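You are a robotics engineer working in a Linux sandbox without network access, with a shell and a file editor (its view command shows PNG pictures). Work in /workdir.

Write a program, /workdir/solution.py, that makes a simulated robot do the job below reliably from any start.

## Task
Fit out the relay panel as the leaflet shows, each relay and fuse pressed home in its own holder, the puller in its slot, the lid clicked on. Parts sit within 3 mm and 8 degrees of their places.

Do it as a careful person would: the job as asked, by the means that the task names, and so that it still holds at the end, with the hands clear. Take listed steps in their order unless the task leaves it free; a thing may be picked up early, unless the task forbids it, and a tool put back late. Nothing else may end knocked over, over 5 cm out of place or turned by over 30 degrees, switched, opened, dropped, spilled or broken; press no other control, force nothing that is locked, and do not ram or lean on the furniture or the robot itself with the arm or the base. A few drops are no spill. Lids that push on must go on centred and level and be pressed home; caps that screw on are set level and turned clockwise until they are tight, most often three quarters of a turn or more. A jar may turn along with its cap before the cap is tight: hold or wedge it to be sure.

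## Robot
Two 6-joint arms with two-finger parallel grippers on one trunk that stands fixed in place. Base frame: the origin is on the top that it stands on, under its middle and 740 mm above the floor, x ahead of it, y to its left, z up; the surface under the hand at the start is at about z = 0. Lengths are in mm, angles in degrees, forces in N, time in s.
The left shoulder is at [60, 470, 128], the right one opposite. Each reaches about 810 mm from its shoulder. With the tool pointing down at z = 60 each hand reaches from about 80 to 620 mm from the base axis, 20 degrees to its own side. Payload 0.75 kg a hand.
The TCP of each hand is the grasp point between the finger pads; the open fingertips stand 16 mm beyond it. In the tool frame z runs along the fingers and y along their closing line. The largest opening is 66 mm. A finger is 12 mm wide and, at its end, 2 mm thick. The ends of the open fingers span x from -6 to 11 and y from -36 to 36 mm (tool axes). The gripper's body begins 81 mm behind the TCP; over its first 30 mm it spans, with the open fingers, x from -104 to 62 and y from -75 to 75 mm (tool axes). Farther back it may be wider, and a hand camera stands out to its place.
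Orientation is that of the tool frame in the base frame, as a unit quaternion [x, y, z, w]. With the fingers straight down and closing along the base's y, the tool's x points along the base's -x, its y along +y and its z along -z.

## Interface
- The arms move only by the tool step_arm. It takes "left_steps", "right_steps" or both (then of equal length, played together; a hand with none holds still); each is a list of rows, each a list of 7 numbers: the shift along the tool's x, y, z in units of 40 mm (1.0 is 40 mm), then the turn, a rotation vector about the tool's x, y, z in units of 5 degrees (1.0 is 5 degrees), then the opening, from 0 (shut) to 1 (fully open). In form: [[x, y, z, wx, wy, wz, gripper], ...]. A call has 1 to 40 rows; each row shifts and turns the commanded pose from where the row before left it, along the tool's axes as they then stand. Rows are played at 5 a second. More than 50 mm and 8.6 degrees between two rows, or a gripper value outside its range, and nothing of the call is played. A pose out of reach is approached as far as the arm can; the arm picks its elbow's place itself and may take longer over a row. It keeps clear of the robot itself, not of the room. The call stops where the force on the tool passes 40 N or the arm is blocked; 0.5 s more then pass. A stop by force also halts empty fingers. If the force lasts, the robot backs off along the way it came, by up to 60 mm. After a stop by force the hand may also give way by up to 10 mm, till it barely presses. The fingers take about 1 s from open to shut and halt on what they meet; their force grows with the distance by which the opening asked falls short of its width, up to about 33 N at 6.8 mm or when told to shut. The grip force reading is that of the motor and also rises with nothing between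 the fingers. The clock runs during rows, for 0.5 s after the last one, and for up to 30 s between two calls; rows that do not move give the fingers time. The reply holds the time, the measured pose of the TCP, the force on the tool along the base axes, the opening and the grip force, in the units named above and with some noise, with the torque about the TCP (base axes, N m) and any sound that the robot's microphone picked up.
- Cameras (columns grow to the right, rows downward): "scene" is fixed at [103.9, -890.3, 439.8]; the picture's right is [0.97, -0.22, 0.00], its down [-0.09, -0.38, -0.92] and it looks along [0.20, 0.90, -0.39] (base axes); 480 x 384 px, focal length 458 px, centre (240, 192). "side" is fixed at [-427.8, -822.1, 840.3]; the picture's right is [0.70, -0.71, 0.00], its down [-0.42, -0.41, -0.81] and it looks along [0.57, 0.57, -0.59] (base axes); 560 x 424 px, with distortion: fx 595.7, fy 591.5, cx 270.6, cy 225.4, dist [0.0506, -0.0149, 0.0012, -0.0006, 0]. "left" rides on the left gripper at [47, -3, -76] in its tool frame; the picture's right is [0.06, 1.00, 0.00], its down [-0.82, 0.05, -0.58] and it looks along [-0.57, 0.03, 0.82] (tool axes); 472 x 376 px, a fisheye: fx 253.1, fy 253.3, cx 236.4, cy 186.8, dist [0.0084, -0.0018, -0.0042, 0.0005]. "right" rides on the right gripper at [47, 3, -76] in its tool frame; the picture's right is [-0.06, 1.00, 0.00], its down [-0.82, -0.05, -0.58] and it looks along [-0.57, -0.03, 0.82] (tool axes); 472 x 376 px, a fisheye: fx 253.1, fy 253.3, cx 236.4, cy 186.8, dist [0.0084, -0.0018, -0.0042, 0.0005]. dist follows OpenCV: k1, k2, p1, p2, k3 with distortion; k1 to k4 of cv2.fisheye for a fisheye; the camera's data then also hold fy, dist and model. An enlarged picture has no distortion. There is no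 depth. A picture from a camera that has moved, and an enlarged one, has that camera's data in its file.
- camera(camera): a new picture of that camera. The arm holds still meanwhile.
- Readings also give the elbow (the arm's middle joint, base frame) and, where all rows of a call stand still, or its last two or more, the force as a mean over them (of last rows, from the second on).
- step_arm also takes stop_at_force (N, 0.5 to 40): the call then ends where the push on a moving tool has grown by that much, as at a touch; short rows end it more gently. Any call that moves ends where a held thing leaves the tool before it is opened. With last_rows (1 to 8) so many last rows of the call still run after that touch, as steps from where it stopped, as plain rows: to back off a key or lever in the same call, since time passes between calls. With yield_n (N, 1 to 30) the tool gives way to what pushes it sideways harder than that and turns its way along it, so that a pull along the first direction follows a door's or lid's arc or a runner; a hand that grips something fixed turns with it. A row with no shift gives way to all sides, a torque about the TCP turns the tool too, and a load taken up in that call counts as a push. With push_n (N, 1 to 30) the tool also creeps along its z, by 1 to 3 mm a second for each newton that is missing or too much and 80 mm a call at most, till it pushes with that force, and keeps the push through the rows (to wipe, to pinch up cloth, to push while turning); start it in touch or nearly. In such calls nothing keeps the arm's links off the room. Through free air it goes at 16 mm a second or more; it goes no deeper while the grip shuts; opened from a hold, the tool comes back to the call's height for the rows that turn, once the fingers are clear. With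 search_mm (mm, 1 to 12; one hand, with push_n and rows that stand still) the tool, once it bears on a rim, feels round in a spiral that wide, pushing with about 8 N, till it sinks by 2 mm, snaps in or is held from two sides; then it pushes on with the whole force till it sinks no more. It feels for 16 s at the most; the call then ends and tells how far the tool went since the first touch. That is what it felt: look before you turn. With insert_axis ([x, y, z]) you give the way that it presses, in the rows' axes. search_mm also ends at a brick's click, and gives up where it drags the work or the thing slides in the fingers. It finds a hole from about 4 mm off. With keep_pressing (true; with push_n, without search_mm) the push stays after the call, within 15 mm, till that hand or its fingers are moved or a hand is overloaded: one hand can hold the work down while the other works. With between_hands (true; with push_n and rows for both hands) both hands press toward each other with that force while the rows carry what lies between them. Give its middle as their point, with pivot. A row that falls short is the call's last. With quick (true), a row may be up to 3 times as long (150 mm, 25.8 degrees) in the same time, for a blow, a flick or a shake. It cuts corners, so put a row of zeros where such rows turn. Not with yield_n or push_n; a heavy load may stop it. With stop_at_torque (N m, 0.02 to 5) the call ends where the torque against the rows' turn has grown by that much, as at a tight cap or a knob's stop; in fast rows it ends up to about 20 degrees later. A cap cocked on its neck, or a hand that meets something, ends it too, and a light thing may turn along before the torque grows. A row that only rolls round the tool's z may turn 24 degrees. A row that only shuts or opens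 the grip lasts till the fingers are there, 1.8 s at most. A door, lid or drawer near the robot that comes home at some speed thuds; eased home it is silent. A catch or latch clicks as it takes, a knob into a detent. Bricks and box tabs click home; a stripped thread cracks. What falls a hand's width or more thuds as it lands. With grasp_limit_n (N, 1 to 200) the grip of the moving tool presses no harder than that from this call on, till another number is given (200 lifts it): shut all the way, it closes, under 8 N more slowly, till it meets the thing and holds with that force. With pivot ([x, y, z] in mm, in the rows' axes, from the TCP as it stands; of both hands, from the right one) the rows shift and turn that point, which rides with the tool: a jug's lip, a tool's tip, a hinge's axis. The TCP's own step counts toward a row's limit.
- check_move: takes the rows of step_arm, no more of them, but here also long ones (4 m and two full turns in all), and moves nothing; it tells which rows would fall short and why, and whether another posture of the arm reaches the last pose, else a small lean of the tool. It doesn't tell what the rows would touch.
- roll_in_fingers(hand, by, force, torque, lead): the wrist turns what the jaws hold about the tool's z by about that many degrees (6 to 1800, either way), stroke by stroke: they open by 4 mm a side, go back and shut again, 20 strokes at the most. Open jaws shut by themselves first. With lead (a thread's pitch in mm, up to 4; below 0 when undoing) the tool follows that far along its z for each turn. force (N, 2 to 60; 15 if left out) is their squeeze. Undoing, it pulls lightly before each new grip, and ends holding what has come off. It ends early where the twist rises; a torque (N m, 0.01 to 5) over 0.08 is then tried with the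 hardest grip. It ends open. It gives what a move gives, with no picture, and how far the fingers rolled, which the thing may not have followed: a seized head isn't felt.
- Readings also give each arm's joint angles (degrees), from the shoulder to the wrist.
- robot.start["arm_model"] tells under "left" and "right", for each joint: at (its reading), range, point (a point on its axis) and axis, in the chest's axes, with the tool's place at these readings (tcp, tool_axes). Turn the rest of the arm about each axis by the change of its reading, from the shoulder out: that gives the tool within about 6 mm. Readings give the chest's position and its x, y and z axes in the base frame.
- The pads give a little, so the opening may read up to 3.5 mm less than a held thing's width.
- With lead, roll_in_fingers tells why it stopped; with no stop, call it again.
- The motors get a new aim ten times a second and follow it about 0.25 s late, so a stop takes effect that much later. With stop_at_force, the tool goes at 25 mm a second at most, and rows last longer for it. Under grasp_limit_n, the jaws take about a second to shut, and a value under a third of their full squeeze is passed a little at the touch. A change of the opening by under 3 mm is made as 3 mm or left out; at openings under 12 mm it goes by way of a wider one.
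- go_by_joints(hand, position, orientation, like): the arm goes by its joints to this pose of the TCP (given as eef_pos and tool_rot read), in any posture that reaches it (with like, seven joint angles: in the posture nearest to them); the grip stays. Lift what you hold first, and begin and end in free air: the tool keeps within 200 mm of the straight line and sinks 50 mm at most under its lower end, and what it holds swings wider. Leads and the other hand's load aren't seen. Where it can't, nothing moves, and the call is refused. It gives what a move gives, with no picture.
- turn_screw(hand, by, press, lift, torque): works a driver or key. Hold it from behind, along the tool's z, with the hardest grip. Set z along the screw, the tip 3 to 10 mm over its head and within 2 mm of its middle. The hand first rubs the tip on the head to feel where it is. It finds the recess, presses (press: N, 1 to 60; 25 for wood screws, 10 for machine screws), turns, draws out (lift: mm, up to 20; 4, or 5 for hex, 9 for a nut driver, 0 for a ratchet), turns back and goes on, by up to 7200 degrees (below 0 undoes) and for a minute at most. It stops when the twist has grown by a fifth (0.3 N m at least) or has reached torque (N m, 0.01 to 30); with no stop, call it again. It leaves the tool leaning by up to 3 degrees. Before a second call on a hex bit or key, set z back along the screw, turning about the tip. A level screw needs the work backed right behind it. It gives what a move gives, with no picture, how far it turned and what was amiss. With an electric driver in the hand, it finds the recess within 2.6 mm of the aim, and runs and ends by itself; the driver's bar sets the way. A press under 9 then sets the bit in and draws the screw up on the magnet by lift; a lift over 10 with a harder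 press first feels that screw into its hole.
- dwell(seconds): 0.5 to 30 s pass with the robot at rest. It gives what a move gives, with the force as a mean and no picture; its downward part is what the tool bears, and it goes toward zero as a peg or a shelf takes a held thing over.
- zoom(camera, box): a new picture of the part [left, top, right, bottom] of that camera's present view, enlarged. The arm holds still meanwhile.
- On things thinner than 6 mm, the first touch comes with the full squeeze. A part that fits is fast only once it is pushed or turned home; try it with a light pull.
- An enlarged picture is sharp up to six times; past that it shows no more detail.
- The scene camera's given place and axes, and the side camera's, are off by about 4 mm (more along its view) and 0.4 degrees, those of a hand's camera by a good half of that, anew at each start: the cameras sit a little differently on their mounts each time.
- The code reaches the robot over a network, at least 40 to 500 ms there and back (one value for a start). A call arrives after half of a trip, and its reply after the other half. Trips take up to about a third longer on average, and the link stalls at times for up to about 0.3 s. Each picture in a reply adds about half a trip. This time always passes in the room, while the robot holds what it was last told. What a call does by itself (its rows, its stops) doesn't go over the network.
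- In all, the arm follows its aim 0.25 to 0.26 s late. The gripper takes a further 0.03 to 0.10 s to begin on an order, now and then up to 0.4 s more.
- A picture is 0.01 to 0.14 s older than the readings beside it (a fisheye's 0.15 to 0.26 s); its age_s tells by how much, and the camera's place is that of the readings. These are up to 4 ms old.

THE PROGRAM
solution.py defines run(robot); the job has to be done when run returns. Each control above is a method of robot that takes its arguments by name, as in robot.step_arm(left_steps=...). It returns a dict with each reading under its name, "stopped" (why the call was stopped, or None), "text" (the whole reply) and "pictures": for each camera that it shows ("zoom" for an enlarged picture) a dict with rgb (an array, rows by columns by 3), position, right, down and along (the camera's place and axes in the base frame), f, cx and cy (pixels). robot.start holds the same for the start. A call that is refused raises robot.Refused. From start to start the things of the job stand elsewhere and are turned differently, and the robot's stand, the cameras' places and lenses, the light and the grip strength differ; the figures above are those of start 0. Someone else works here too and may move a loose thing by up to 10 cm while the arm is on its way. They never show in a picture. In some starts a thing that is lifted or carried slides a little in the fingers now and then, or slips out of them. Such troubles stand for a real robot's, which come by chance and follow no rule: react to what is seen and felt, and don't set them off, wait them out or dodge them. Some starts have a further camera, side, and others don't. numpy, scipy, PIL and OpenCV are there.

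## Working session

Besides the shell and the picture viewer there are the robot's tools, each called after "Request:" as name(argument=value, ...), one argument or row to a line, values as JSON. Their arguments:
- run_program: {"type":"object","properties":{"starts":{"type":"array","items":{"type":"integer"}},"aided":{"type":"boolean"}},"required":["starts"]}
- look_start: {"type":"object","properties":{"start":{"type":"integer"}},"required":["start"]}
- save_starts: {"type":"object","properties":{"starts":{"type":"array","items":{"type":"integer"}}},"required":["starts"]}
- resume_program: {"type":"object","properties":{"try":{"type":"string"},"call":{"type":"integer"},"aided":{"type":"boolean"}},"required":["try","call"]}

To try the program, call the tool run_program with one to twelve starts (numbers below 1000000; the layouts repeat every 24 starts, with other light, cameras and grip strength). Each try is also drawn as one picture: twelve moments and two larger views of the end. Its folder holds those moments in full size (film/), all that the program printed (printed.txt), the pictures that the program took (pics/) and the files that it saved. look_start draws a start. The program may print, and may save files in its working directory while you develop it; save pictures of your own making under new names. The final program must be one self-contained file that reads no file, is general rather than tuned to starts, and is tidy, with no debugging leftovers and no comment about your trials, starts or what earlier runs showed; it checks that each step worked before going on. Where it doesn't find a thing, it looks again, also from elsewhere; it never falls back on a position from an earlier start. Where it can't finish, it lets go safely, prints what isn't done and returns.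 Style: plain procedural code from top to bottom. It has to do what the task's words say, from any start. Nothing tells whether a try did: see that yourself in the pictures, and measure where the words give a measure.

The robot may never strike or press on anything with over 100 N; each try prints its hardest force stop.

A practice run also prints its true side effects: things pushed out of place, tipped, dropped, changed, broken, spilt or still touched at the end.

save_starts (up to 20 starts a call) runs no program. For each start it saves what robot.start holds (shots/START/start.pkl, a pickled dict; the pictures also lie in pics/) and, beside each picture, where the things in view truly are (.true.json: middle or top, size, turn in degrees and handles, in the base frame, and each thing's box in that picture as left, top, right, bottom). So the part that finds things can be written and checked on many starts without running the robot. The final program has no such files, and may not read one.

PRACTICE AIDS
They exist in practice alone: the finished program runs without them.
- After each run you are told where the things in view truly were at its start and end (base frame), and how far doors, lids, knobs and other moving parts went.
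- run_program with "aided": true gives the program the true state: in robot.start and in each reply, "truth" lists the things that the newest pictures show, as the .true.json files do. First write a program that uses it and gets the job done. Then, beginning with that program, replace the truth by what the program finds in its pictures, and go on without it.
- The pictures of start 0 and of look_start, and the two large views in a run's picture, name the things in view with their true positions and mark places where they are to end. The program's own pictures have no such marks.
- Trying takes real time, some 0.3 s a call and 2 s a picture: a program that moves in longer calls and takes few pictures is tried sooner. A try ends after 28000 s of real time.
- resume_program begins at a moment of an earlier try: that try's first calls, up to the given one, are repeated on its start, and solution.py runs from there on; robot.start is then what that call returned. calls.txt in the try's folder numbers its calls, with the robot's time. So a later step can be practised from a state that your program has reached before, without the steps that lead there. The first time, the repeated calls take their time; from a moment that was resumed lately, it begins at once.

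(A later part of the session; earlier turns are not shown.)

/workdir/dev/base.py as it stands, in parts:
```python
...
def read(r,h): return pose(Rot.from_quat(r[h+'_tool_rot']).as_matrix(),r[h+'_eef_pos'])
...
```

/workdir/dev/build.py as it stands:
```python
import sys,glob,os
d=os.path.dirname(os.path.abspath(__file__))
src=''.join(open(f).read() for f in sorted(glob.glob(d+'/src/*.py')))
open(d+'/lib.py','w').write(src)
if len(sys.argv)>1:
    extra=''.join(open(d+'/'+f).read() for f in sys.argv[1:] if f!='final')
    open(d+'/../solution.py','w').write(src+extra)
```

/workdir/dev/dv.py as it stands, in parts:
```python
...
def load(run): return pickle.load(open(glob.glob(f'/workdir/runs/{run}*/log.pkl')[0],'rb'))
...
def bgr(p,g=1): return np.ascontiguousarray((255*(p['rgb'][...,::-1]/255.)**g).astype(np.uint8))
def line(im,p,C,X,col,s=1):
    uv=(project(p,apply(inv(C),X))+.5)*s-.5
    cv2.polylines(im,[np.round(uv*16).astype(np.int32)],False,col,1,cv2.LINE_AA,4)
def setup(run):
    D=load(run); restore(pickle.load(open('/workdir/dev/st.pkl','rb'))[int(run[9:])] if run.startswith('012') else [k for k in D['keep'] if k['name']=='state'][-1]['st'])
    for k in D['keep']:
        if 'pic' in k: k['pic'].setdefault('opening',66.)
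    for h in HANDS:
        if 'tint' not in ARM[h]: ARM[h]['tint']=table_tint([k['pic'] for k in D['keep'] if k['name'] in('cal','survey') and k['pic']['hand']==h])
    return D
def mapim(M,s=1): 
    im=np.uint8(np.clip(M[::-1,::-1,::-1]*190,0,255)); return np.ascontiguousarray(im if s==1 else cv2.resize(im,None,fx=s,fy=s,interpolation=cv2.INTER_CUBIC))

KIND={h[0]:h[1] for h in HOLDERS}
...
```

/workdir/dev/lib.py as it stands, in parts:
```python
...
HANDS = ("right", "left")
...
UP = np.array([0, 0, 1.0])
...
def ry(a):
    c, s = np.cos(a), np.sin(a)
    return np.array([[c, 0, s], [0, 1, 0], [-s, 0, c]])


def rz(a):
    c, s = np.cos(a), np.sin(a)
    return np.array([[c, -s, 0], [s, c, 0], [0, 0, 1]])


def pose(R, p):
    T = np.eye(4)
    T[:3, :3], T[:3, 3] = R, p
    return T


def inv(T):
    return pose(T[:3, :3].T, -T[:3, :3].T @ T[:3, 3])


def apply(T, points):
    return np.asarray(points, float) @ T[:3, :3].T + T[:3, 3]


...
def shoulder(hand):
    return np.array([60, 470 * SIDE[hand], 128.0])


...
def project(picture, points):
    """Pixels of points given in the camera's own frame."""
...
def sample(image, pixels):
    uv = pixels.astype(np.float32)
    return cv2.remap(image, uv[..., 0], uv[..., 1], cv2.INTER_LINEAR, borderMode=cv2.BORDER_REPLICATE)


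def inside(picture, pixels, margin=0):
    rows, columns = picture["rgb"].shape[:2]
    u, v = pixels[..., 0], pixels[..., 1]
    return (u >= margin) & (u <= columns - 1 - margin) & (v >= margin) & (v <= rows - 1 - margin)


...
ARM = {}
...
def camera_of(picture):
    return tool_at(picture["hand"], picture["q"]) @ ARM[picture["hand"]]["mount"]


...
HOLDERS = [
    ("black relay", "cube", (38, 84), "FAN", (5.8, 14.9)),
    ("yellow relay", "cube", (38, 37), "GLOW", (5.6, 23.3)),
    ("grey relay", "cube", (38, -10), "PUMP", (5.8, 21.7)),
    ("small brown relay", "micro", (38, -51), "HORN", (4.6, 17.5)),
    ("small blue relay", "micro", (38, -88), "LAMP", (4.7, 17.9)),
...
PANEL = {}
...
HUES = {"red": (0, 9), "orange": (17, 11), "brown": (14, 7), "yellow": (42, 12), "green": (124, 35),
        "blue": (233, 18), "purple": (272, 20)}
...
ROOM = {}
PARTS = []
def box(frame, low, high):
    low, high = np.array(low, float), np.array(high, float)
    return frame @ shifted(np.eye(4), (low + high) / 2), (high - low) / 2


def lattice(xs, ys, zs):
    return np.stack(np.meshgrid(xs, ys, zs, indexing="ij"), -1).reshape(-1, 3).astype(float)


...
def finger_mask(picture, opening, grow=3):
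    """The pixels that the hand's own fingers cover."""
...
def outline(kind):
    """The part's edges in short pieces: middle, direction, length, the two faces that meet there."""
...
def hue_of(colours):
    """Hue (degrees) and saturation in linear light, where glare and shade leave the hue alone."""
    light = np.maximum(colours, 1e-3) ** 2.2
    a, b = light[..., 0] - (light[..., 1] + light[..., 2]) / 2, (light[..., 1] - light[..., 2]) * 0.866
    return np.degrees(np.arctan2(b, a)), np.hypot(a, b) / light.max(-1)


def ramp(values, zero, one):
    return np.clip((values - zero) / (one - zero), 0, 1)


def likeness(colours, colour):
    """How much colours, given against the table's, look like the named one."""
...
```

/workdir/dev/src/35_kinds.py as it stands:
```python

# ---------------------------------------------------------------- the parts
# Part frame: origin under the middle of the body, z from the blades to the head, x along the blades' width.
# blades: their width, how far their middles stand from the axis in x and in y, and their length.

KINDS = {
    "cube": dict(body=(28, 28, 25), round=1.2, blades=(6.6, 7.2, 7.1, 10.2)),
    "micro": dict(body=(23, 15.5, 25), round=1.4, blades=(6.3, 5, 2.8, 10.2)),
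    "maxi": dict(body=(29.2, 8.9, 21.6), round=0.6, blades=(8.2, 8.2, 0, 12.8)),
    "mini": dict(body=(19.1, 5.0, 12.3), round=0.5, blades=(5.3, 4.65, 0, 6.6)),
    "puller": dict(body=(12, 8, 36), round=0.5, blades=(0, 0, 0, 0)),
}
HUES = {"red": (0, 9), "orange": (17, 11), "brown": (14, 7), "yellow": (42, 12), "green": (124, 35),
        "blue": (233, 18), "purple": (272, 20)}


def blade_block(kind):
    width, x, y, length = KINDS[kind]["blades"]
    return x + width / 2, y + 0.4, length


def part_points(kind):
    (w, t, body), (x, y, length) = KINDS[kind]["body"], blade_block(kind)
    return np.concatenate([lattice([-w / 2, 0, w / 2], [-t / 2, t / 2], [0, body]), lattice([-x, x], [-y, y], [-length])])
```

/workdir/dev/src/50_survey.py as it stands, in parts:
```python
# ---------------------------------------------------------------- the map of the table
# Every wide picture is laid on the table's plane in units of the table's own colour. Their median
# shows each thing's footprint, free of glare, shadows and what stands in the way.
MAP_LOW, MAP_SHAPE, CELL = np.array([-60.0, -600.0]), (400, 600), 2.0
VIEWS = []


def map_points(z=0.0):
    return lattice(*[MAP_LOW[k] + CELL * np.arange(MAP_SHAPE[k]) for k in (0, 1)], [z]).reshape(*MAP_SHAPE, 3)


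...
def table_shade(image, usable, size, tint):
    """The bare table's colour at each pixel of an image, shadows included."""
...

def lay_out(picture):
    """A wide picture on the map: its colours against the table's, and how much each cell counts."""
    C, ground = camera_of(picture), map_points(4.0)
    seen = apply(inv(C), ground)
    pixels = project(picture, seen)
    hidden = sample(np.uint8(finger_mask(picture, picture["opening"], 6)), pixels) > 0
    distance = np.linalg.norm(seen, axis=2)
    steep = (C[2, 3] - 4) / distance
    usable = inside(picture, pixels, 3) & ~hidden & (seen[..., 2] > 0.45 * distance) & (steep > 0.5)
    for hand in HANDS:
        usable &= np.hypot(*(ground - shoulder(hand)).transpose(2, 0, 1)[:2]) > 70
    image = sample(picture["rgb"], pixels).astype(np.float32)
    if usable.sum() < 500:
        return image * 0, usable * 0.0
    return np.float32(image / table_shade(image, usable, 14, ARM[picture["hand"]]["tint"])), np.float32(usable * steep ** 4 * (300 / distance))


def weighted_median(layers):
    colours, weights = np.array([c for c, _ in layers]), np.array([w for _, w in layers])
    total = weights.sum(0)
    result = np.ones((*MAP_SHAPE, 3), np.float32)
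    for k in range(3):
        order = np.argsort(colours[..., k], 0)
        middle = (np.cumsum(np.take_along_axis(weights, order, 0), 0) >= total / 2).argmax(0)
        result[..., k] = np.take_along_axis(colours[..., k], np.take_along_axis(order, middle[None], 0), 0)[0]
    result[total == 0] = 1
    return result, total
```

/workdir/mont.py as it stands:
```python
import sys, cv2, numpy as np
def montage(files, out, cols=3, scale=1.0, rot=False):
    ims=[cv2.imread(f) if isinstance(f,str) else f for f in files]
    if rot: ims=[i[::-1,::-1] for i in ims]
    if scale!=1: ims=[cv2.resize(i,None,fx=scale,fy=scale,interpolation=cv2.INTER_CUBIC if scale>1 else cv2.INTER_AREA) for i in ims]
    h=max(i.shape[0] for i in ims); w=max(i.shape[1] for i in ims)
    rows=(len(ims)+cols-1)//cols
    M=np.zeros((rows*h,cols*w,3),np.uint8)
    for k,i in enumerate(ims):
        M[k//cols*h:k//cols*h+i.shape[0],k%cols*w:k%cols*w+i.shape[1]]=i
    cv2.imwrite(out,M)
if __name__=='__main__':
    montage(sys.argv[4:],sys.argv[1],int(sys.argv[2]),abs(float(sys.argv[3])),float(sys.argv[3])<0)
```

View /tmp/a.png

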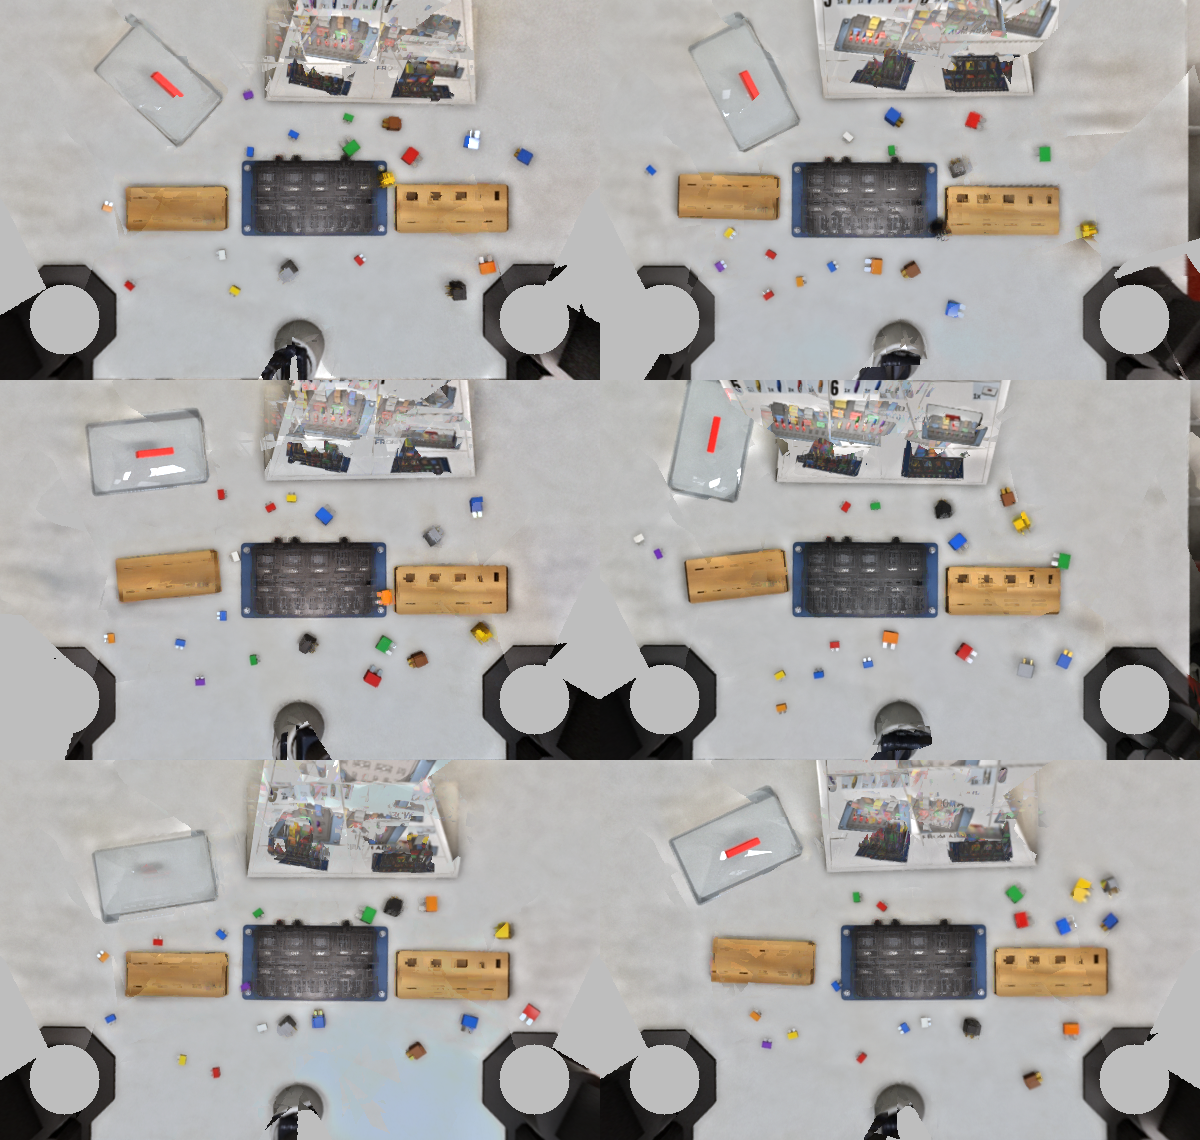

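```bash
cd /workdir/dev; cat > m2.py <<'E'
from dv import *
import json
seen={}
for f in glob.glob('/workdir/shots/*/pics/*.true.json'):
    s=int(f.split('/')[3])
    for t in json.load(open(f))['things']:
        if t['name'] not in KIND: seen.setdefault(t['name'],{})[s]=t
ims=[]
for s in range(10):
    D=setup(f'012_start{s}')
    for k in D['keep']:
        for t in k.get('truth') or []:
            if isinstance(t,dict) and t.get('name') not in KIND: seen.setdefault(t.get('name'),{})[s]=t
        if k['name']=='close' and k['t']['name']=='fuse puller' and s<4: ims.append(cv2.resize(bgr(k['pic'])[60:-60,60:-60],(300,300),interpolation=cv2.INTER_AREA))
for n,v in seen.items():
    print(n,len(v),{a:b for a,b in list(v.values())[0].items() if a!='box'})
    print('   ',[(s,[int(x) for x in t.get('centre',[0,0])[:2]],t.get('yaw')) for s,t in sorted(v.items())])
cv2.imwrite('/tmp/a.png',np.vstack([np.hstack(ims[:4]),np.hstack(ims[4:8])]))
E
python3 m2.py
```

```text
(no output)
```

View /tmp/a.png

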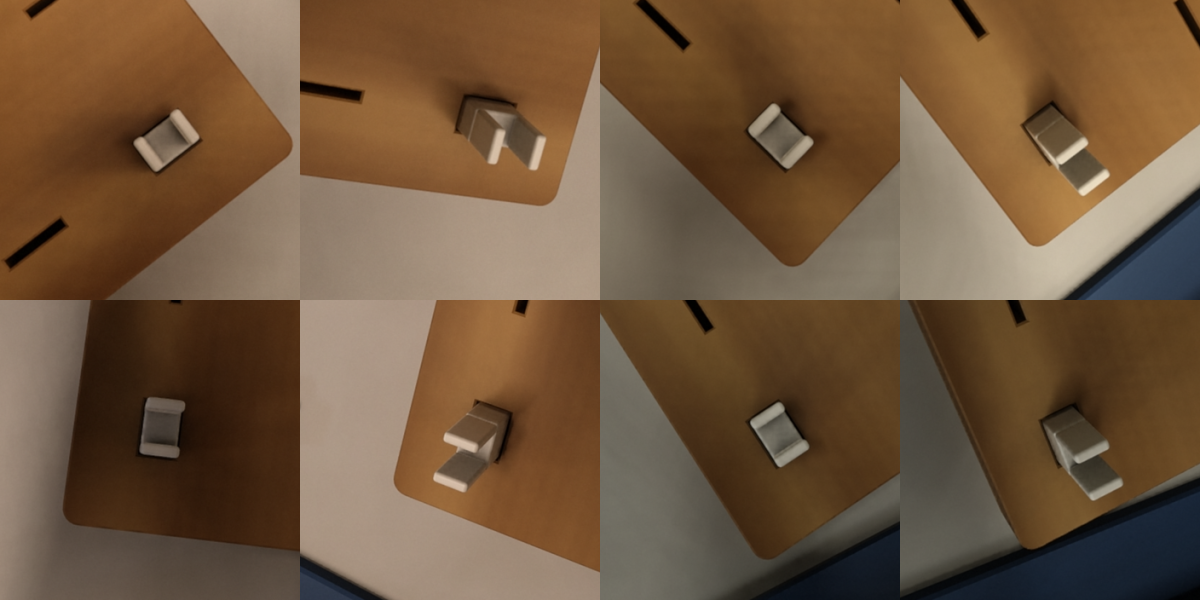

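```bash
cd /workdir/dev; cat > m3.py <<'E'
from dv import *
import lib
mp=lib.map_points
ims=[]
D=setup('012_start0'); pics=[k['pic'] for k in D['keep'] if k['name'] in('cal','survey')]
P=PANEL['pose']; print(P[:3,3])
def plan(z,mid,shape,cell,pics):
    L=[];W=[]
    for p in pics:
        C=camera_of(p); X,Y=np.meshgrid(*[-(np.arange(n)-(n-1)/2)*cell for n in shape],indexing='ij'); G=apply(P,np.stack([X+mid[0],Y+mid[1],0*X+z-34],-1)); s=apply(inv(C),G); px=project(p,s); d=np.linalg.norm(s,axis=2)
        ok=inside(p,px,3)&~(sample(np.uint8(finger_mask(p,66,6)),px)>0)&(s[...,2]>.45*d); L.append(sample(p['rgb'],px).astype(np.float32)/ARM[p['hand']]['tint']); W.append(ok*((C[2,3]-z)/d)**6*(300/d)**2)
    L=np.array(L);W=np.array(W); return np.uint8(np.clip((L*W[...,None]).sum(0)/(W.sum(0)[...,None]+1e-9)*1.3,0,255))[...,::-1].copy()
for z in (6,16,34):
    im=plan(z,(0,0),(270,1200),.75,pics)
    for y in range(-400,401,50): cv2.line(im,(int(599.5-y/.75),0),(int(599.5-y/.75),8),(0,0,255),1)
    ims.append(im)
cv2.imwrite('/tmp/a.png',np.vstack(ims))
E
python3 m3.py
```

```text
[302.54 -29.91  34.  ]
```

View /tmp/a.png

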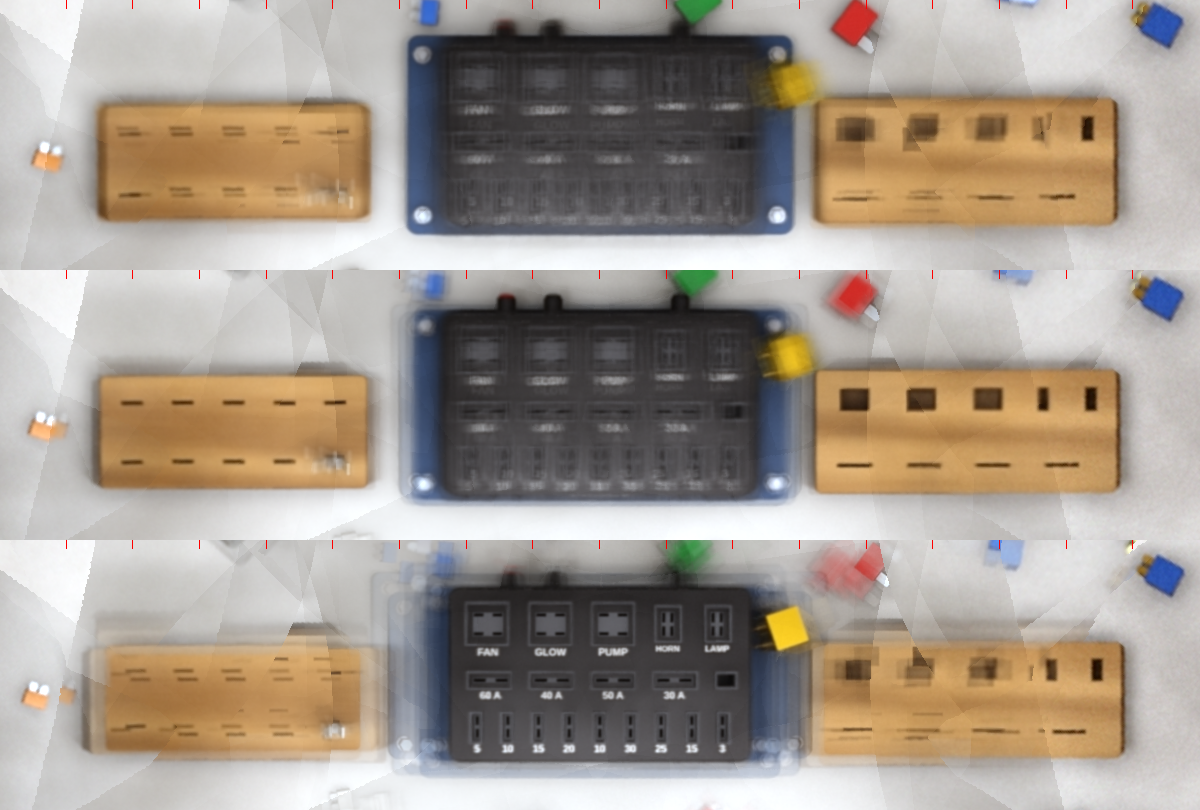

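```bash
cd /workdir/dev; python3 - <<'E'
s=open('src/50_survey.py').read()
s=s.replace('''VIEWS = []


def map_points(z=0.0):
    return lattice(*[MAP_LOW[k] + CELL * np.arange(MAP_SHAPE[k]) for k in (0, 1)], [z]).reshape(*MAP_SHAPE, 3)
''','''GRID = lattice(*[MAP_LOW[k] + CELL * np.arange(MAP_SHAPE[k]) for k in (0, 1)], [0]).reshape(*MAP_SHAPE, 3)
MAP = {}


def under(boxes, points=GRID, grow=0.0):
    """The height of the boxes over points of the table; zero where there is none."""
    height = np.zeros(np.shape(points)[:-1])
    for frame, half in boxes:
        covered = np.all(np.abs(apply(inv(frame), points))[..., :2] < half[:2] + grow, -1)
        height = np.maximum(height, covered * (frame[2, 3] + half[2]))
    return height


def floor_at(points):
    return under(ROOM["plate"][:1] + ROOM["panel"][:1] + ROOM.get("racks", []), points)
''')
s=s.replace('''def lay_out(picture):
    """A wide picture on the map: its colours against the table's, and how much each cell counts."""
    C, ground = camera_of(picture), map_points(4.0)
''','''def lay_out(picture, ground):
    """A wide picture on the map: its colours against the table's, and how much each cell counts."""
    C = camera_of(picture)
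''').replace("steep = (C[2, 3] - 4) / distance","steep = (C[2, 3] - ground[..., 2]) / distance")
s=s[:s.index('def weighted_median')]+'''def draw_map(pictures):
    ground = GRID + (floor_at(GRID)[..., None] + 4) * UP
    colours, weights = map(np.array, zip(*[lay_out(picture, ground) for picture in pictures]))
    total = weights.sum(0)
    result = np.ones((*MAP_SHAPE, 3), np.float32)
    for k in range(3):
        order = np.argsort(colours[..., k], 0)
        middle = (np.cumsum(np.take_along_axis(weights, order, 0), 0) >= total / 2).argmax(0)
        result[..., k] = np.take_along_axis(colours[..., k], np.take_along_axis(order, middle[None], 0), 0)[0]
    result[total == 0] = 1
    MAP.update(colours=result, wrong=[])


def match_rectangle(scores, size, turns, allowed, filled):
    """The score and the frame of the best place for a rectangle, be it filled or a mere outline."""
    reach = int(np.hypot(*size) / 2 / CELL) + 5
    points = lattice(*[CELL * np.arange(-reach, reach + 1)] * 2, [0]).reshape(2 * reach + 1, -1, 3)
    best = (-np.inf, None)
    for turn in np.radians(turns):
        out = (np.abs(points @ rz(turn))[..., :2] - np.array(size) / 2).max(-1)
        kernel = np.exp(-(out / 2.5) ** 2) if not filled else -out * np.exp(-(out / 5) ** 2)
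        found = cv2.filter2D(np.float32(scores), -1, np.float32(kernel / kernel[kernel > 0].sum()), borderType=cv2.BORDER_CONSTANT)
        _, score, _, (j, i) = cv2.minMaxLoc(found, np.uint8(allowed))
        if score > best[0]:
            best = (score, pose(rz(turn), GRID[i, j]))
    return best


def dark_lines():
    light = MAP["colours"].mean(2)
    return np.clip(cv2.morphologyEx(light, cv2.MORPH_BLACKHAT, np.ones((7, 7), np.uint8)), 0, 0.2) * (light > 0.4) / 0.2


def find_furniture():
    """Puts the leaflet and the two racks into the room; tells whether they showed."""
    ahead, aside = apply(inv(PANEL["pose"]), GRID).transpose(2, 0, 1)[:2]
    foot, frame = match_rectangle(dark_lines(), (0, 416), np.arange(-16, 16.1, 0.5), (ahead > 120) & (ahead < 300), False)
    MAP["leaflet"] = [box(frame, (-5, -222, 0), (400, 222, 1))]
    ROOM["leaflet"] = [box(frame @ pose(ry(np.radians(22)), 0), (-4, -216, -70), (170, 216, 320))]
    wood, scores, ROOM["racks"] = likeness(MAP["colours"], "wood"), [], []
    for side, size in ((-1, (92, 227)), (1, (84, 201))):
        score, frame = match_rectangle(wood, size, np.arange(-20, 20.1, 0.5), side * aside > 200, True)
        ROOM["racks"].append(box(frame, (-size[0] / 2, -size[1] / 2, 0), (size[0] / 2, size[1] / 2, 17)))
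        scores.append(score)
    return foot, scores


def find_lid():
    """The lid's frame on the table, by its outline."""
    taken = under(MAP["leaflet"] + ROOM["racks"] + ROOM["plate"], grow=3) > 0
    room = cv2.distanceTransform(np.uint8(~taken), cv2.DIST_L2, 3) * CELL
    allowed = (room > 55) & (GRID[..., 0] > 180) & (np.abs(GRID[..., 1]) < 520)
    return match_rectangle(dark_lines() * ~taken, LID_SIZE[:2], np.arange(0, 180, 1.5), allowed, False)


def open_ground():
    """Where loose parts can show on the map."""
    fixed = under(MAP["leaflet"] + ROOM["plate"][1:], grow=2) + under(ROOM.get("seated", []), grow=5)
    free = (fixed == 0) & (np.abs(GRID[..., 1]) < 560) & (np.hypot(GRID[..., 0], GRID[..., 1]) > 60)
    for hand in HANDS:
        free &= np.linalg.norm((GRID - shoulder(hand))[..., :2], axis=2) > 112
    return free


def spot_parts():
    """Gives each part that is not yet placed the spot of the map that looks most like it."""
    colours, free = MAP["colours"], open_ground()
    on_panel, on_plate, on_rack = [under(boxes, grow=3) > 0 for boxes in (ROOM["panel"], ROOM["plate"], ROOM["racks"])]
    hue, saturation = hue_of(colours)
    background = {"black": on_panel | (on_plate & (saturation > 0.45)), "grey": on_panel, "white": on_panel,
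                  "blue": on_plate & (colours[..., 2] < 0.62)}
    for part in sorted(PARTS, key=lambda p: (p["place"] is None, -KINDS[p["kind"]]["blob"])):
        radius, colour = KINDS[part["kind"]]["blob"], part["colour"]
        if part["place"] is None:
            alike = likeness(colours, colour) * free * ~background.get(colour, on_rack & (np.abs(hue - 26) < 12))
            if colour == "brown":
                alike *= ramp(colours[..., 0], 1.0, 0.8)
            elif colour == "orange":
                alike *= ramp(colours[..., 0], 0.6, 0.85)
            r = np.hypot(*np.mgrid[-16:17, -16:17]) * CELL
            disc, ring = r <= radius, np.abs(r - 1.5 * radius - 9) < 3
            scores = cv2.filter2D(np.float32(alike), -1, np.float32(disc / disc.sum() - 1.5 * ring / ring.sum()))
            for place in [place for name, place in MAP["wrong"] if name == part["name"]]:
                scores[np.linalg.norm((GRID - place)[..., :2], axis=2) < 20] = -1
            i, j = np.unravel_index(cv2.GaussianBlur(scores, (0, 0), 1).argmax(), MAP_SHAPE)
            part["score"] = scores[i, j]
            if scores[i, j] < 0.12:
                continue
            part["place"] = GRID[i, j] + UP * (floor_at(GRID[i, j]) + KINDS[part["kind"]]["body"][1] / 2)
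        free &= np.linalg.norm((GRID - part["place"])[..., :2], axis=2) > radius + 12
'''
open('src/50_survey.py','w').write(s)
s=open('src/35_kinds.py').read()
for k,b in (('10.2)),\n    "micro',13.0),):
    pass
s=s.replace('round=1.2,','round=1.2, blob=13.0,').replace('round=1.4,','round=1.4, blob=11.0,').replace('round=0.6,','round=0.6, blob=11.5,').replace('12.3), round=0.5,','12.3), round=0.5, blob=6.5,').replace('36), round=0.5,','36), round=0.5, blob=5.0,')
s=s.replace('"purple": (272, 20)}','"purple": (272, 20), "wood": (26, 9)}\nLID_SIZE = (134, 230, 45)')
open('src/35_kinds.py','w').write(s)
E
python3 build.py; cat > m4.py <<'E'
from dv import *
import sys,os
def furn():
    P=PANEL['pose']; ROOM.clear()
    ROOM['panel']=[box(P,(-65,-113,-34),(65,113,3.5))]
    ROOM['plate']=[box(P,(-74.5,-145,-34),(74.5,145,-28))]+[box(P,(x-6,y-6,-34),(x+6,y+6,-24)) for x in(-60,60) for y in(-133,133)]+[box(P,(65,y-8,-34),(84,y+8,-9)) for y in(70,35,-61)]
ims=[]
for s in range(10):
    D=setup(f'012_start{s}'); furn()
    f=f'/tmp/map{s}.pkl'
    if not os.path.exists(f): draw_map([k['pic'] for k in D['keep'] if k['name'] in('cal','survey')]); pickle.dump(MAP,open(f,'wb'))
    MAP.update(pickle.load(open(f,'rb')))
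    r=find_furniture(); sc,L=find_lid()
    PARTS[:]=[dict(name=h[0],kind=h[1],colour=colour(h[0]),place=None,pose=None) for h in HOLDERS[:-1]]
    spot_parts()
    T={}
    for k in D['keep']:
        for t in k.get('truth') or []: T[(t['name'],round(t['centre'][0]/20),round(t['centre'][1]/20))]=t
    E=[];bad=[]
    off=np.median([min((p['place']-t['centre'] for p in PARTS if p['place'] is not None),key=np.linalg.norm) for t in T.values()],0)
    for p in PARTS:
        c=[np.linalg.norm((p['place']-off-t['centre'])[:2]) for t in T.values() if t['name']==p['name']] if p['place'] is not None else [999]
        if c and min(c)>9: bad.append((p['name'],int(min(c))))
        elif c: E.append(min(c))
    pl=[t for t in T.values() if 'puller' in t['name']][0]
    print(s,np.round(r[0],2),np.round(r[1],2),round(sc,2),'n',len(E),'max',np.round(max(E),1),'low',[(p['name'][6:-5],round(float(p['score']),2)) for p in PARTS if p['score']<.6],bad,apply(inv(ROOM['racks'][1][0]),pl['centre']+off)[:2])
    im=mapim(MAP['colours']); px=lambda X:np.int32(np.round(np.array([599,399])-((np.array(X)[...,:2]-MAP_LOW)/CELL)[...,::-1]))
    for F,h in ROOM['racks']+MAP['leaflet']+[(L,np.array(LID_SIZE)/2)]: cv2.polylines(im,[px(apply(F,np.array([[1,1,0],[1,-1,0],[-1,-1,0],[-1,1,0]])*h))],True,(255,0,255),1)
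    for p in PARTS:
        if p['place'] is not None: cv2.circle(im,tuple(int(v) for v in px(p['place'])),int(KINDS[p['kind']]['blob']),(0,0,0),1); cv2.putText(im,p['colour'][:3],tuple(int(v) for v in px(p['place'])+[8,-6]),0,.35,(0,0,0))
    ims.append(im[20:])
a=[int(x) for x in sys.argv[1:]]
cv2.imwrite('/tmp/a.png',np.vstack([np.hstack([ims[i],ims[j]]) for i,j in zip(a[::2],a[1::2])]))
E
time python3 m4.py 3 4 6 7 8 9
```

```text
Traceback (most recent call last):
  File "/workdir/dev/m4.py", line 12, in <module>
    MAP.update(pickle.load(open(f,'rb')))
    ~~~~~~~~~~^^^^^^^^^^^^^^^^^^^^^^^^^^^
ValueError: dictionary update sequence element #0 has length 400; 2 is required

real	0m0.863s
user	0m0.798s
sys	0m0.120s
```

View /tmp/a.png

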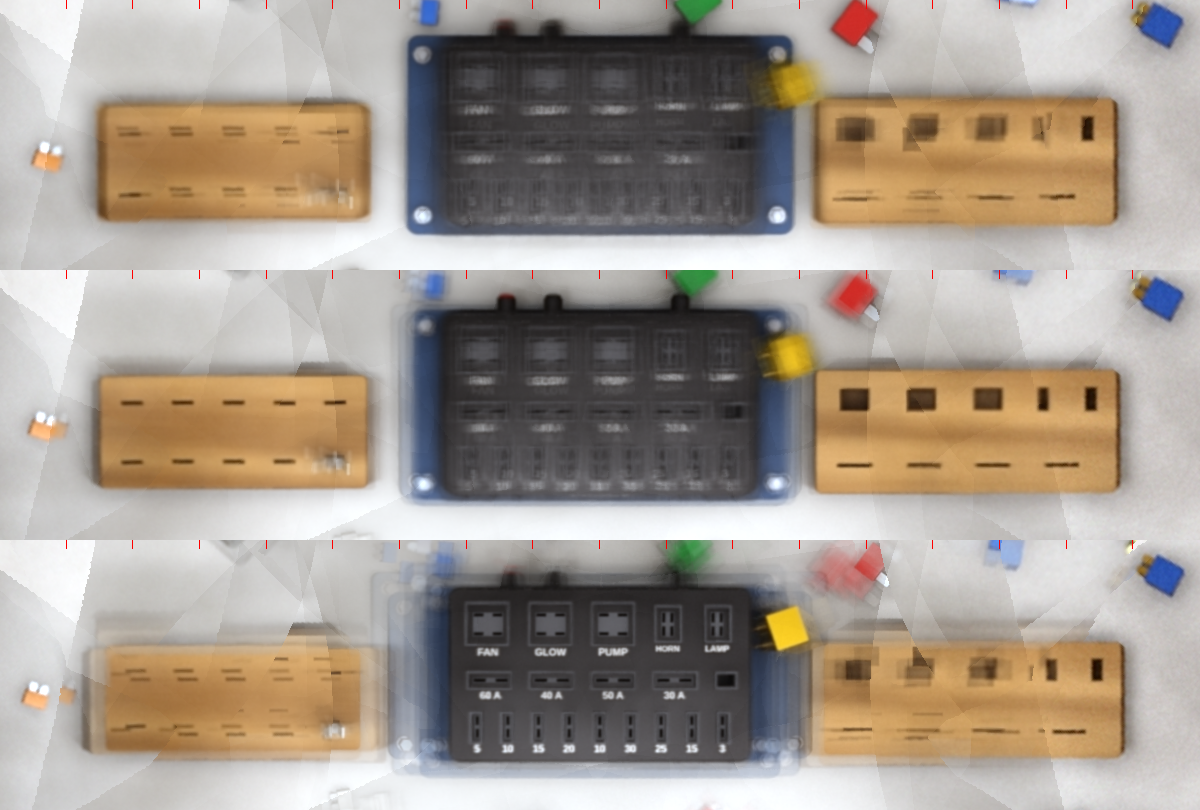

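```bash
cd /workdir/dev; rm -f /tmp/map?.pkl /tmp/a.png; time python3 m4.py 3 4 6 7 8 9
```

```text
0 0.67 [0.68 0.75] 0.67 n 11 max 7.6 low [] [('black relay', 9), ('yellow relay', 10), ('small blue relay', 112), ('large blue fuse', 107), ('large red fuse', 9), ('small blue fuse', 91)] [-23. -76.]
1 0.66 [0.67 0.71] 0.62 n 9 max 9.0 low [] [('black relay', 469), ('grey relay', 484), ('small blue relay', 398), ('large blue fuse', 407), ('large orange fuse', 10), ('large green fuse', 12), ('small blue fuse', 407)] [-22.13 -71.6 ]
2 0.66 [0.53 0.74] 0.74 n 9 max 5.6 low [] [('yellow relay', 466), ('small brown relay', 9), ('small blue relay', 303), ('large blue fuse', 302), ('large orange fuse', 11), ('small yellow fuse', 464), ('small blue fuse', 105)] [-22.26 -74.71]
3 0.74 [0.77 0.76] 0.65 n 14 max 8.9 low [] [('grey relay', 611), ('small blue fuse', 100)] [-21.86 -77.02]
4 0.68 [0.74 0.77] 0.61 n 16 max 8.9 low [] [('small blue fuse', 280)] [-24. -77.]
5 0.63 [0.67 0.73] 0.85 n 12 max 8.5 low [] [('grey relay', 508), ('small blue relay', 11), ('large orange fuse', 9), ('small blue fuse', 158)] [-23.23 -75.59]
6 0.7 [0.69 0.81] 0.84 n 10 max 8.5 low [('brown ', 0.54)] [('yellow relay', 9), ('grey relay', 85), ('small blue relay', 12), ('large red fuse', 10), ('large green fuse', 9), ('small blue fuse', 105)] [-18. -77.]
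7 0.57 [0.74 0.81] 0.64 n 11 max 8.1 low [] [('black relay', 508), ('grey relay', 268), ('small blue relay', 307), ('large blue fuse', 180), ('small blue fuse', 483)] [-21.5 -77. ]
8 0.72 [0.76 0.77] 0.74 n 14 max 6.3 low [] [('small blue relay', 250), ('large blue fuse', 246)] [-21. -79.]
9 0.67 [0.72 0.73] 0.87 n 12 max 7.9 low [] [('black relay', 12), ('small blue relay', 10), ('large green fuse', 11), ('small blue fuse', 248)] [-21.64 -79.46]
real	1m20.891s
user	1m18.227s
sys	0m2.674s
```

View /tmp/a.png

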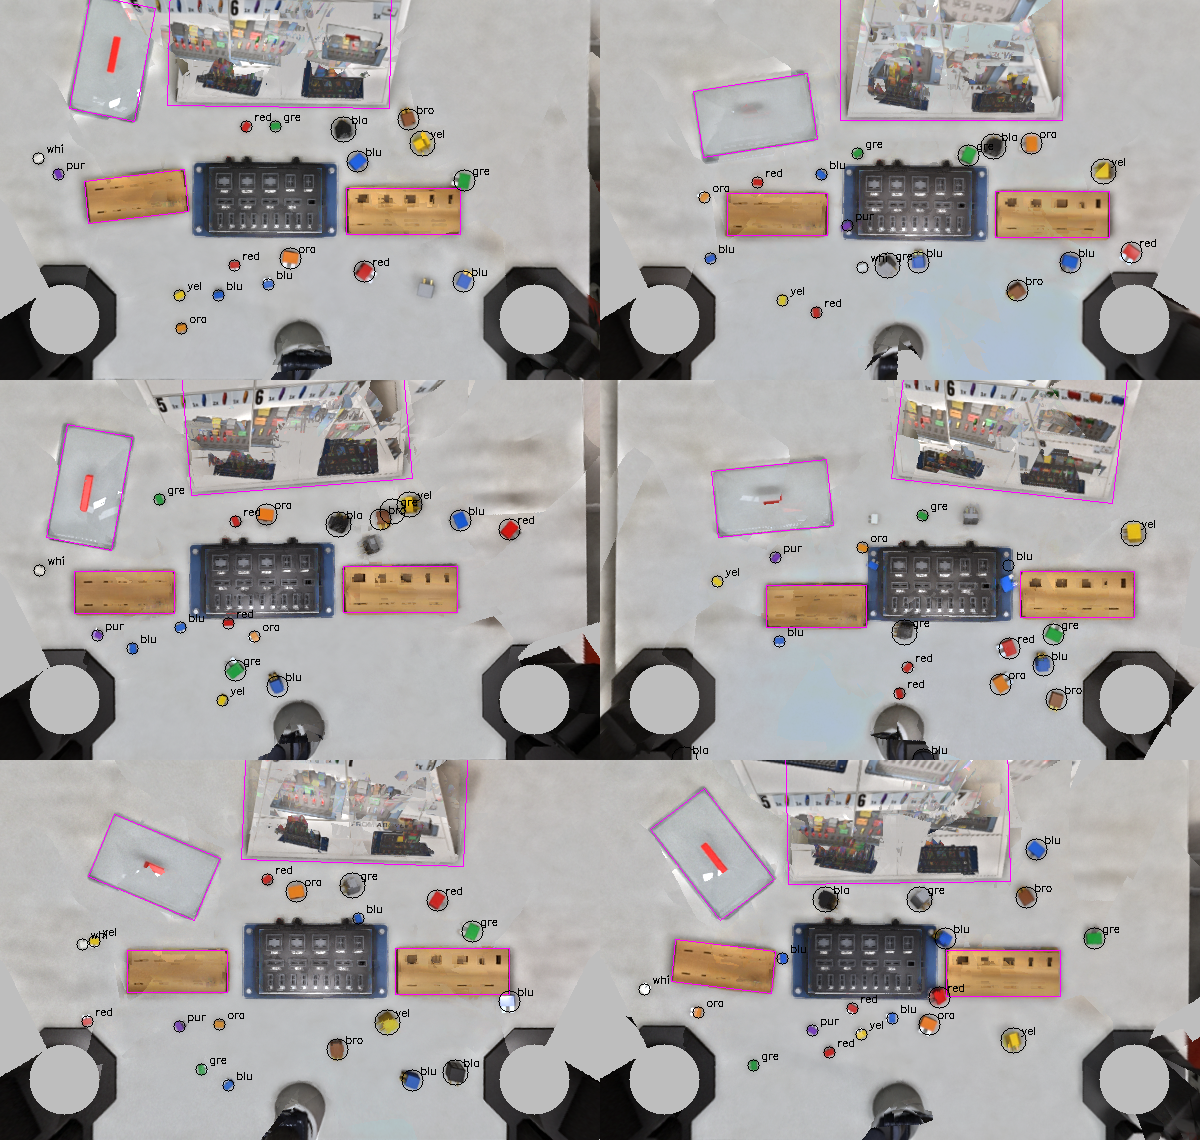

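```bash
cd /workdir/dev; python3 - <<'E'
s=open('src/50_survey.py').read()
a=s.index("    if usable.sum() < 500:"); b=s.index("def draw_map")
s=s[:a]+'''    if usable.sum() < 500:
        return np.zeros((*MAP_SHAPE, 4), np.float32), np.zeros(MAP_SHAPE, np.float32)
    colours = np.float32(image / table_shade(image, usable, 14, ARM[picture["hand"]]["tint"]))
    edges = np.abs(ndimage.gaussian_laplace(np.log(image.mean(2) + 10), 1.0))
    edges = cv2.GaussianBlur(np.minimum(edges / 0.03, 1), (0, 0), 2)
    return np.dstack([colours, edges]), np.float32(usable * steep ** 4 * (300 / distance))


'''+s[b:]
s=s.replace('''    result = np.ones((*MAP_SHAPE, 3), np.float32)
    for k in range(3):''','''    result = np.ones((*MAP_SHAPE, 4), np.float32)
    for k in range(4):''').replace('''    result[total == 0] = 1
    MAP.update(colours=result, wrong=[])''','''    result[total == 0] = (1, 1, 1, 0)
    MAP.update(colours=result[..., :3], edges=result[..., 3], wrong=[])''')
s=s.replace("in units of the table's own colour. Their median","in units of the table's own colour. Their median")
open('src/50_survey.py','w').write(s)
E
python3 build.py; rm /tmp/map?.pkl; cat > m5.py <<'E'
from dv import *
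import sys
from multiprocessing import Pool
def furn():
    P=PANEL['pose']; ROOM.clear()
    ROOM['panel']=[box(P,(-65,-113,-34),(65,113,3.5))]
    ROOM['plate']=[box(P,(-74.5,-145,-34),(74.5,145,-28))]+[box(P,(x-6,y-6,-34),(x+6,y+6,-24)) for x in(-60,60) for y in(-133,133)]+[box(P,(65,y-8,-34),(84,y+8,-9)) for y in(70,35,-61)]
def f(s):
    D=setup(f'012_start{s}'); furn(); draw_map([k['pic'] for k in D['keep'] if k['name'] in('cal','survey')]); pickle.dump(MAP,open(f'/tmp/map{s}.pkl','wb')); return MAP['edges']
if __name__=='__main__':
    with Pool(5) as p: E=p.map(f,range(10))
    E=[np.uint8(np.clip(e[::-1,::-1]*255,0,255))[60:] for e in E]
    cv2.imwrite('/tmp/a.png',np.vstack([np.hstack([E[i],E[j]]) for i,j in((3,1),(6,7))]))
E
time python3 m5.py; nproc
```

```text
2
real	0m20.972s
user	0m36.904s
sys	0m3.234s
```

View /tmp/a.png

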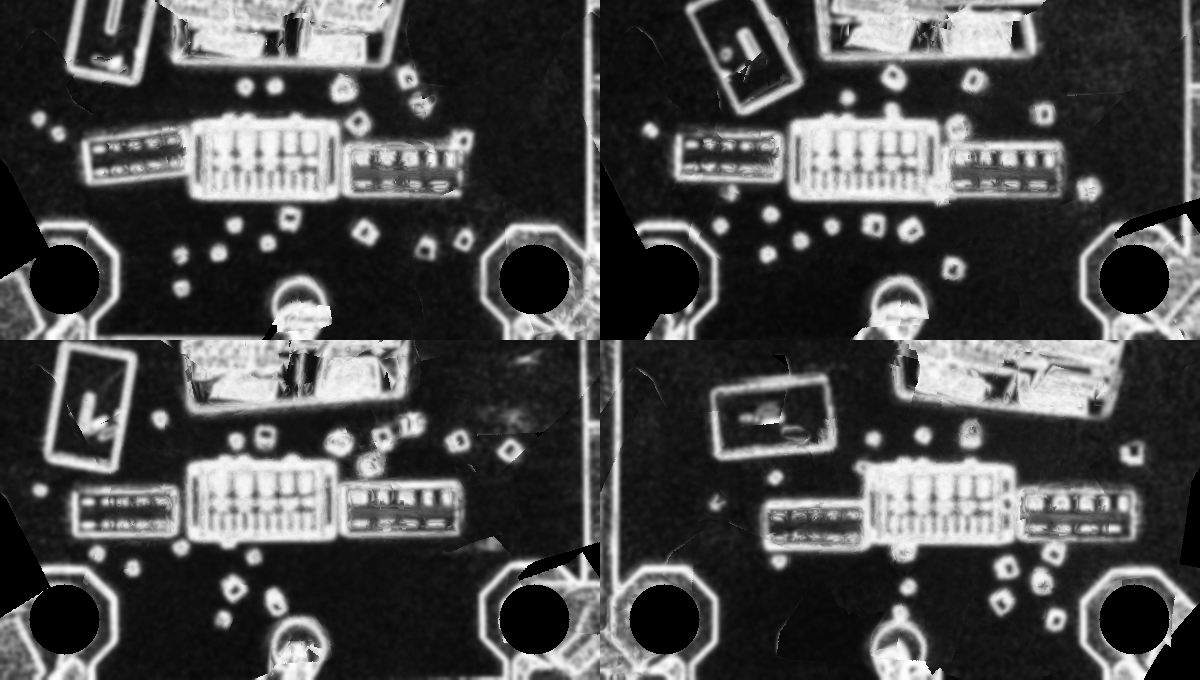

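```bash
cd /workdir/dev; python3 - <<'E'
s=open('src/50_survey.py').read()
s=s[:s.index('def open_ground')]+'''def open_ground():
    """Where loose parts can show on the map."""
    x, y, _ = GRID.transpose(2, 0, 1)
    free = under(MAP["leaflet"] + ROOM["plate"][1:], grow=2) + under(ROOM["seated"] + ROOM["lid"], grow=5) == 0
    free &= (np.abs(y) < 560) & (x > -35) & (x < 690) & (np.hypot(np.maximum(x, 0), y) > 58)
    return free & (np.hypot(np.maximum(x - 60, 0), np.abs(y) - 470) > 112)


def map_likeness(colour):
    """How much each cell of the map looks like a part of that colour, and not like what it lies on."""
    colours = MAP["colours"]
    on_panel, on_plate, on_rack = [under(ROOM[name], grow=3) > 0 for name in ("panel", "plate", "racks")]
    (hue, saturation), light = hue_of(colours), colours.max(-1)
    if colour not in HUES:
        solid = ramp(cv2.morphologyEx(MAP["edges"], cv2.MORPH_CLOSE, np.ones((9, 9), np.uint8)), 0.25, 0.55)
        tone = {"black": ramp(light, 0.75, 0.45) * ~on_panel, "white": ramp(light, 0.88, 1.05),
                "grey": np.where(on_plate, ramp(light, 0.5, 0.7), ramp(light, 0.3, 0.5))}[colour]
        return solid * tone * np.maximum(ramp(saturation, 0.55, 0.35), ramp(light, 0.22, 0.14))
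    alike = likeness(colours, colour) * ~(on_rack & (np.abs(hue - 26) < 12))
    if colour == "blue":
        excess = colours[..., 2] - colours[..., 0]
        return alike * np.where(on_plate, ramp(excess / np.median(excess[on_plate & ~on_panel]), 1.4, 2.0), 1)
    return alike * {"brown": ramp(light, 1.0, 0.8), "orange": ramp(light, 0.6, 0.85)}.get(colour, 1)


def spot_parts():
    """Gives each part that has no place yet the spot of the map that looks most like it."""
    free, r = open_ground(), np.hypot(*np.mgrid[-16:17, -16:17]) * CELL
    for part in sorted(PARTS, key=lambda p: (p["place"] is None, p["colour"] not in HUES, -KINDS[p["kind"]]["blob"])):
        radius = KINDS[part["kind"]]["blob"]
        if part["place"] is None:
            disc, ring = r <= radius, np.abs(r - 1.5 * radius - 10) < 3
            kernel = np.float32(disc / disc.sum() - ring / ring.sum())
            scores = cv2.filter2D(np.float32(map_likeness(part["colour"]) * free), -1, kernel)
            for place in [place for name, place in MAP["wrong"] if name == part["name"]]:
                scores[np.linalg.norm((GRID - place)[..., :2], axis=2) < 20] = -1
            i, j = np.unravel_index(cv2.GaussianBlur(scores, (0, 0), 1.5).argmax(), MAP_SHAPE)
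            part["score"] = scores[i, j]
            if scores[i, j] < 0.12:
                continue
            part["place"] = GRID[i, j] + UP * (floor_at(GRID[i, j]) + KINDS[part["kind"]]["body"][1] / 2)
        free &= np.linalg.norm((GRID - part["place"])[..., :2], axis=2) > radius + 12
'''
open('src/50_survey.py','w').write(s)
s=open('m4.py').read()
s=s.replace("sc,L=find_lid()","sc,L=find_lid(); ROOM['seated']=[]; ROOM['lid']=[box(L,-np.array(LID_SIZE)*[.5,.5,0],np.array(LID_SIZE)*[.5,.5,1])]")
s=s.replace("if t['name']==p['name']]","if colour(t['name'])==p['colour'] and (KIND[t['name']]=='mini')==(p['kind']=='mini') and 'puller' not in t['name']]").replace("min(c)>9","min(c)>12")
s=s.replace("np.round(r[0],2),np.round(r[1],2),round(sc,2),","").replace(",apply(inv(ROOM['racks'][1][0]),pl['centre']+off)[:2]","")
open('m4.py','w').write(s)
E
python3 build.py; time python3 m4.py 1 2 7 5
```

```text
0 n 14 max 10.3 low [] [('grey relay', 137), ('small white fuse', 217), ('small blue fuse', 91)]
1 n 13 max 12.0 low [] [('black relay', 122), ('grey relay', 223), ('small blue fuse', 407)]
2 n 14 max 10.7 low [] [('grey relay', 14), ('small blue fuse', 102)]
3 n 14 max 8.9 low [] [('grey relay', 817), ('small blue fuse', 100)]
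4 n 14 max 8.9 low [] [('grey relay', 54), ('small blue fuse', 280), ('small white fuse', 323)]
5 n 13 max 9.0 low [] [('grey relay', 458), ('small blue fuse', 161), ('small blue fuse', 84)]
6 n 13 max 10.3 low [] [('grey relay', 659), ('small blue relay', 12), ('small blue fuse', 105)]
7 n 12 max 10.8 low [] [('grey relay', 192), ('small blue relay', 472), ('small blue fuse', 480), ('small blue fuse', 240)]
8 n 15 max 7.8 low [] [('grey relay', 300)]
9 n 13 max 10.1 low [] [('black relay', 14), ('grey relay', 582), ('small blue fuse', 250)]
real	1m17.341s
user	1m16.551s
sys	0m0.615s
```

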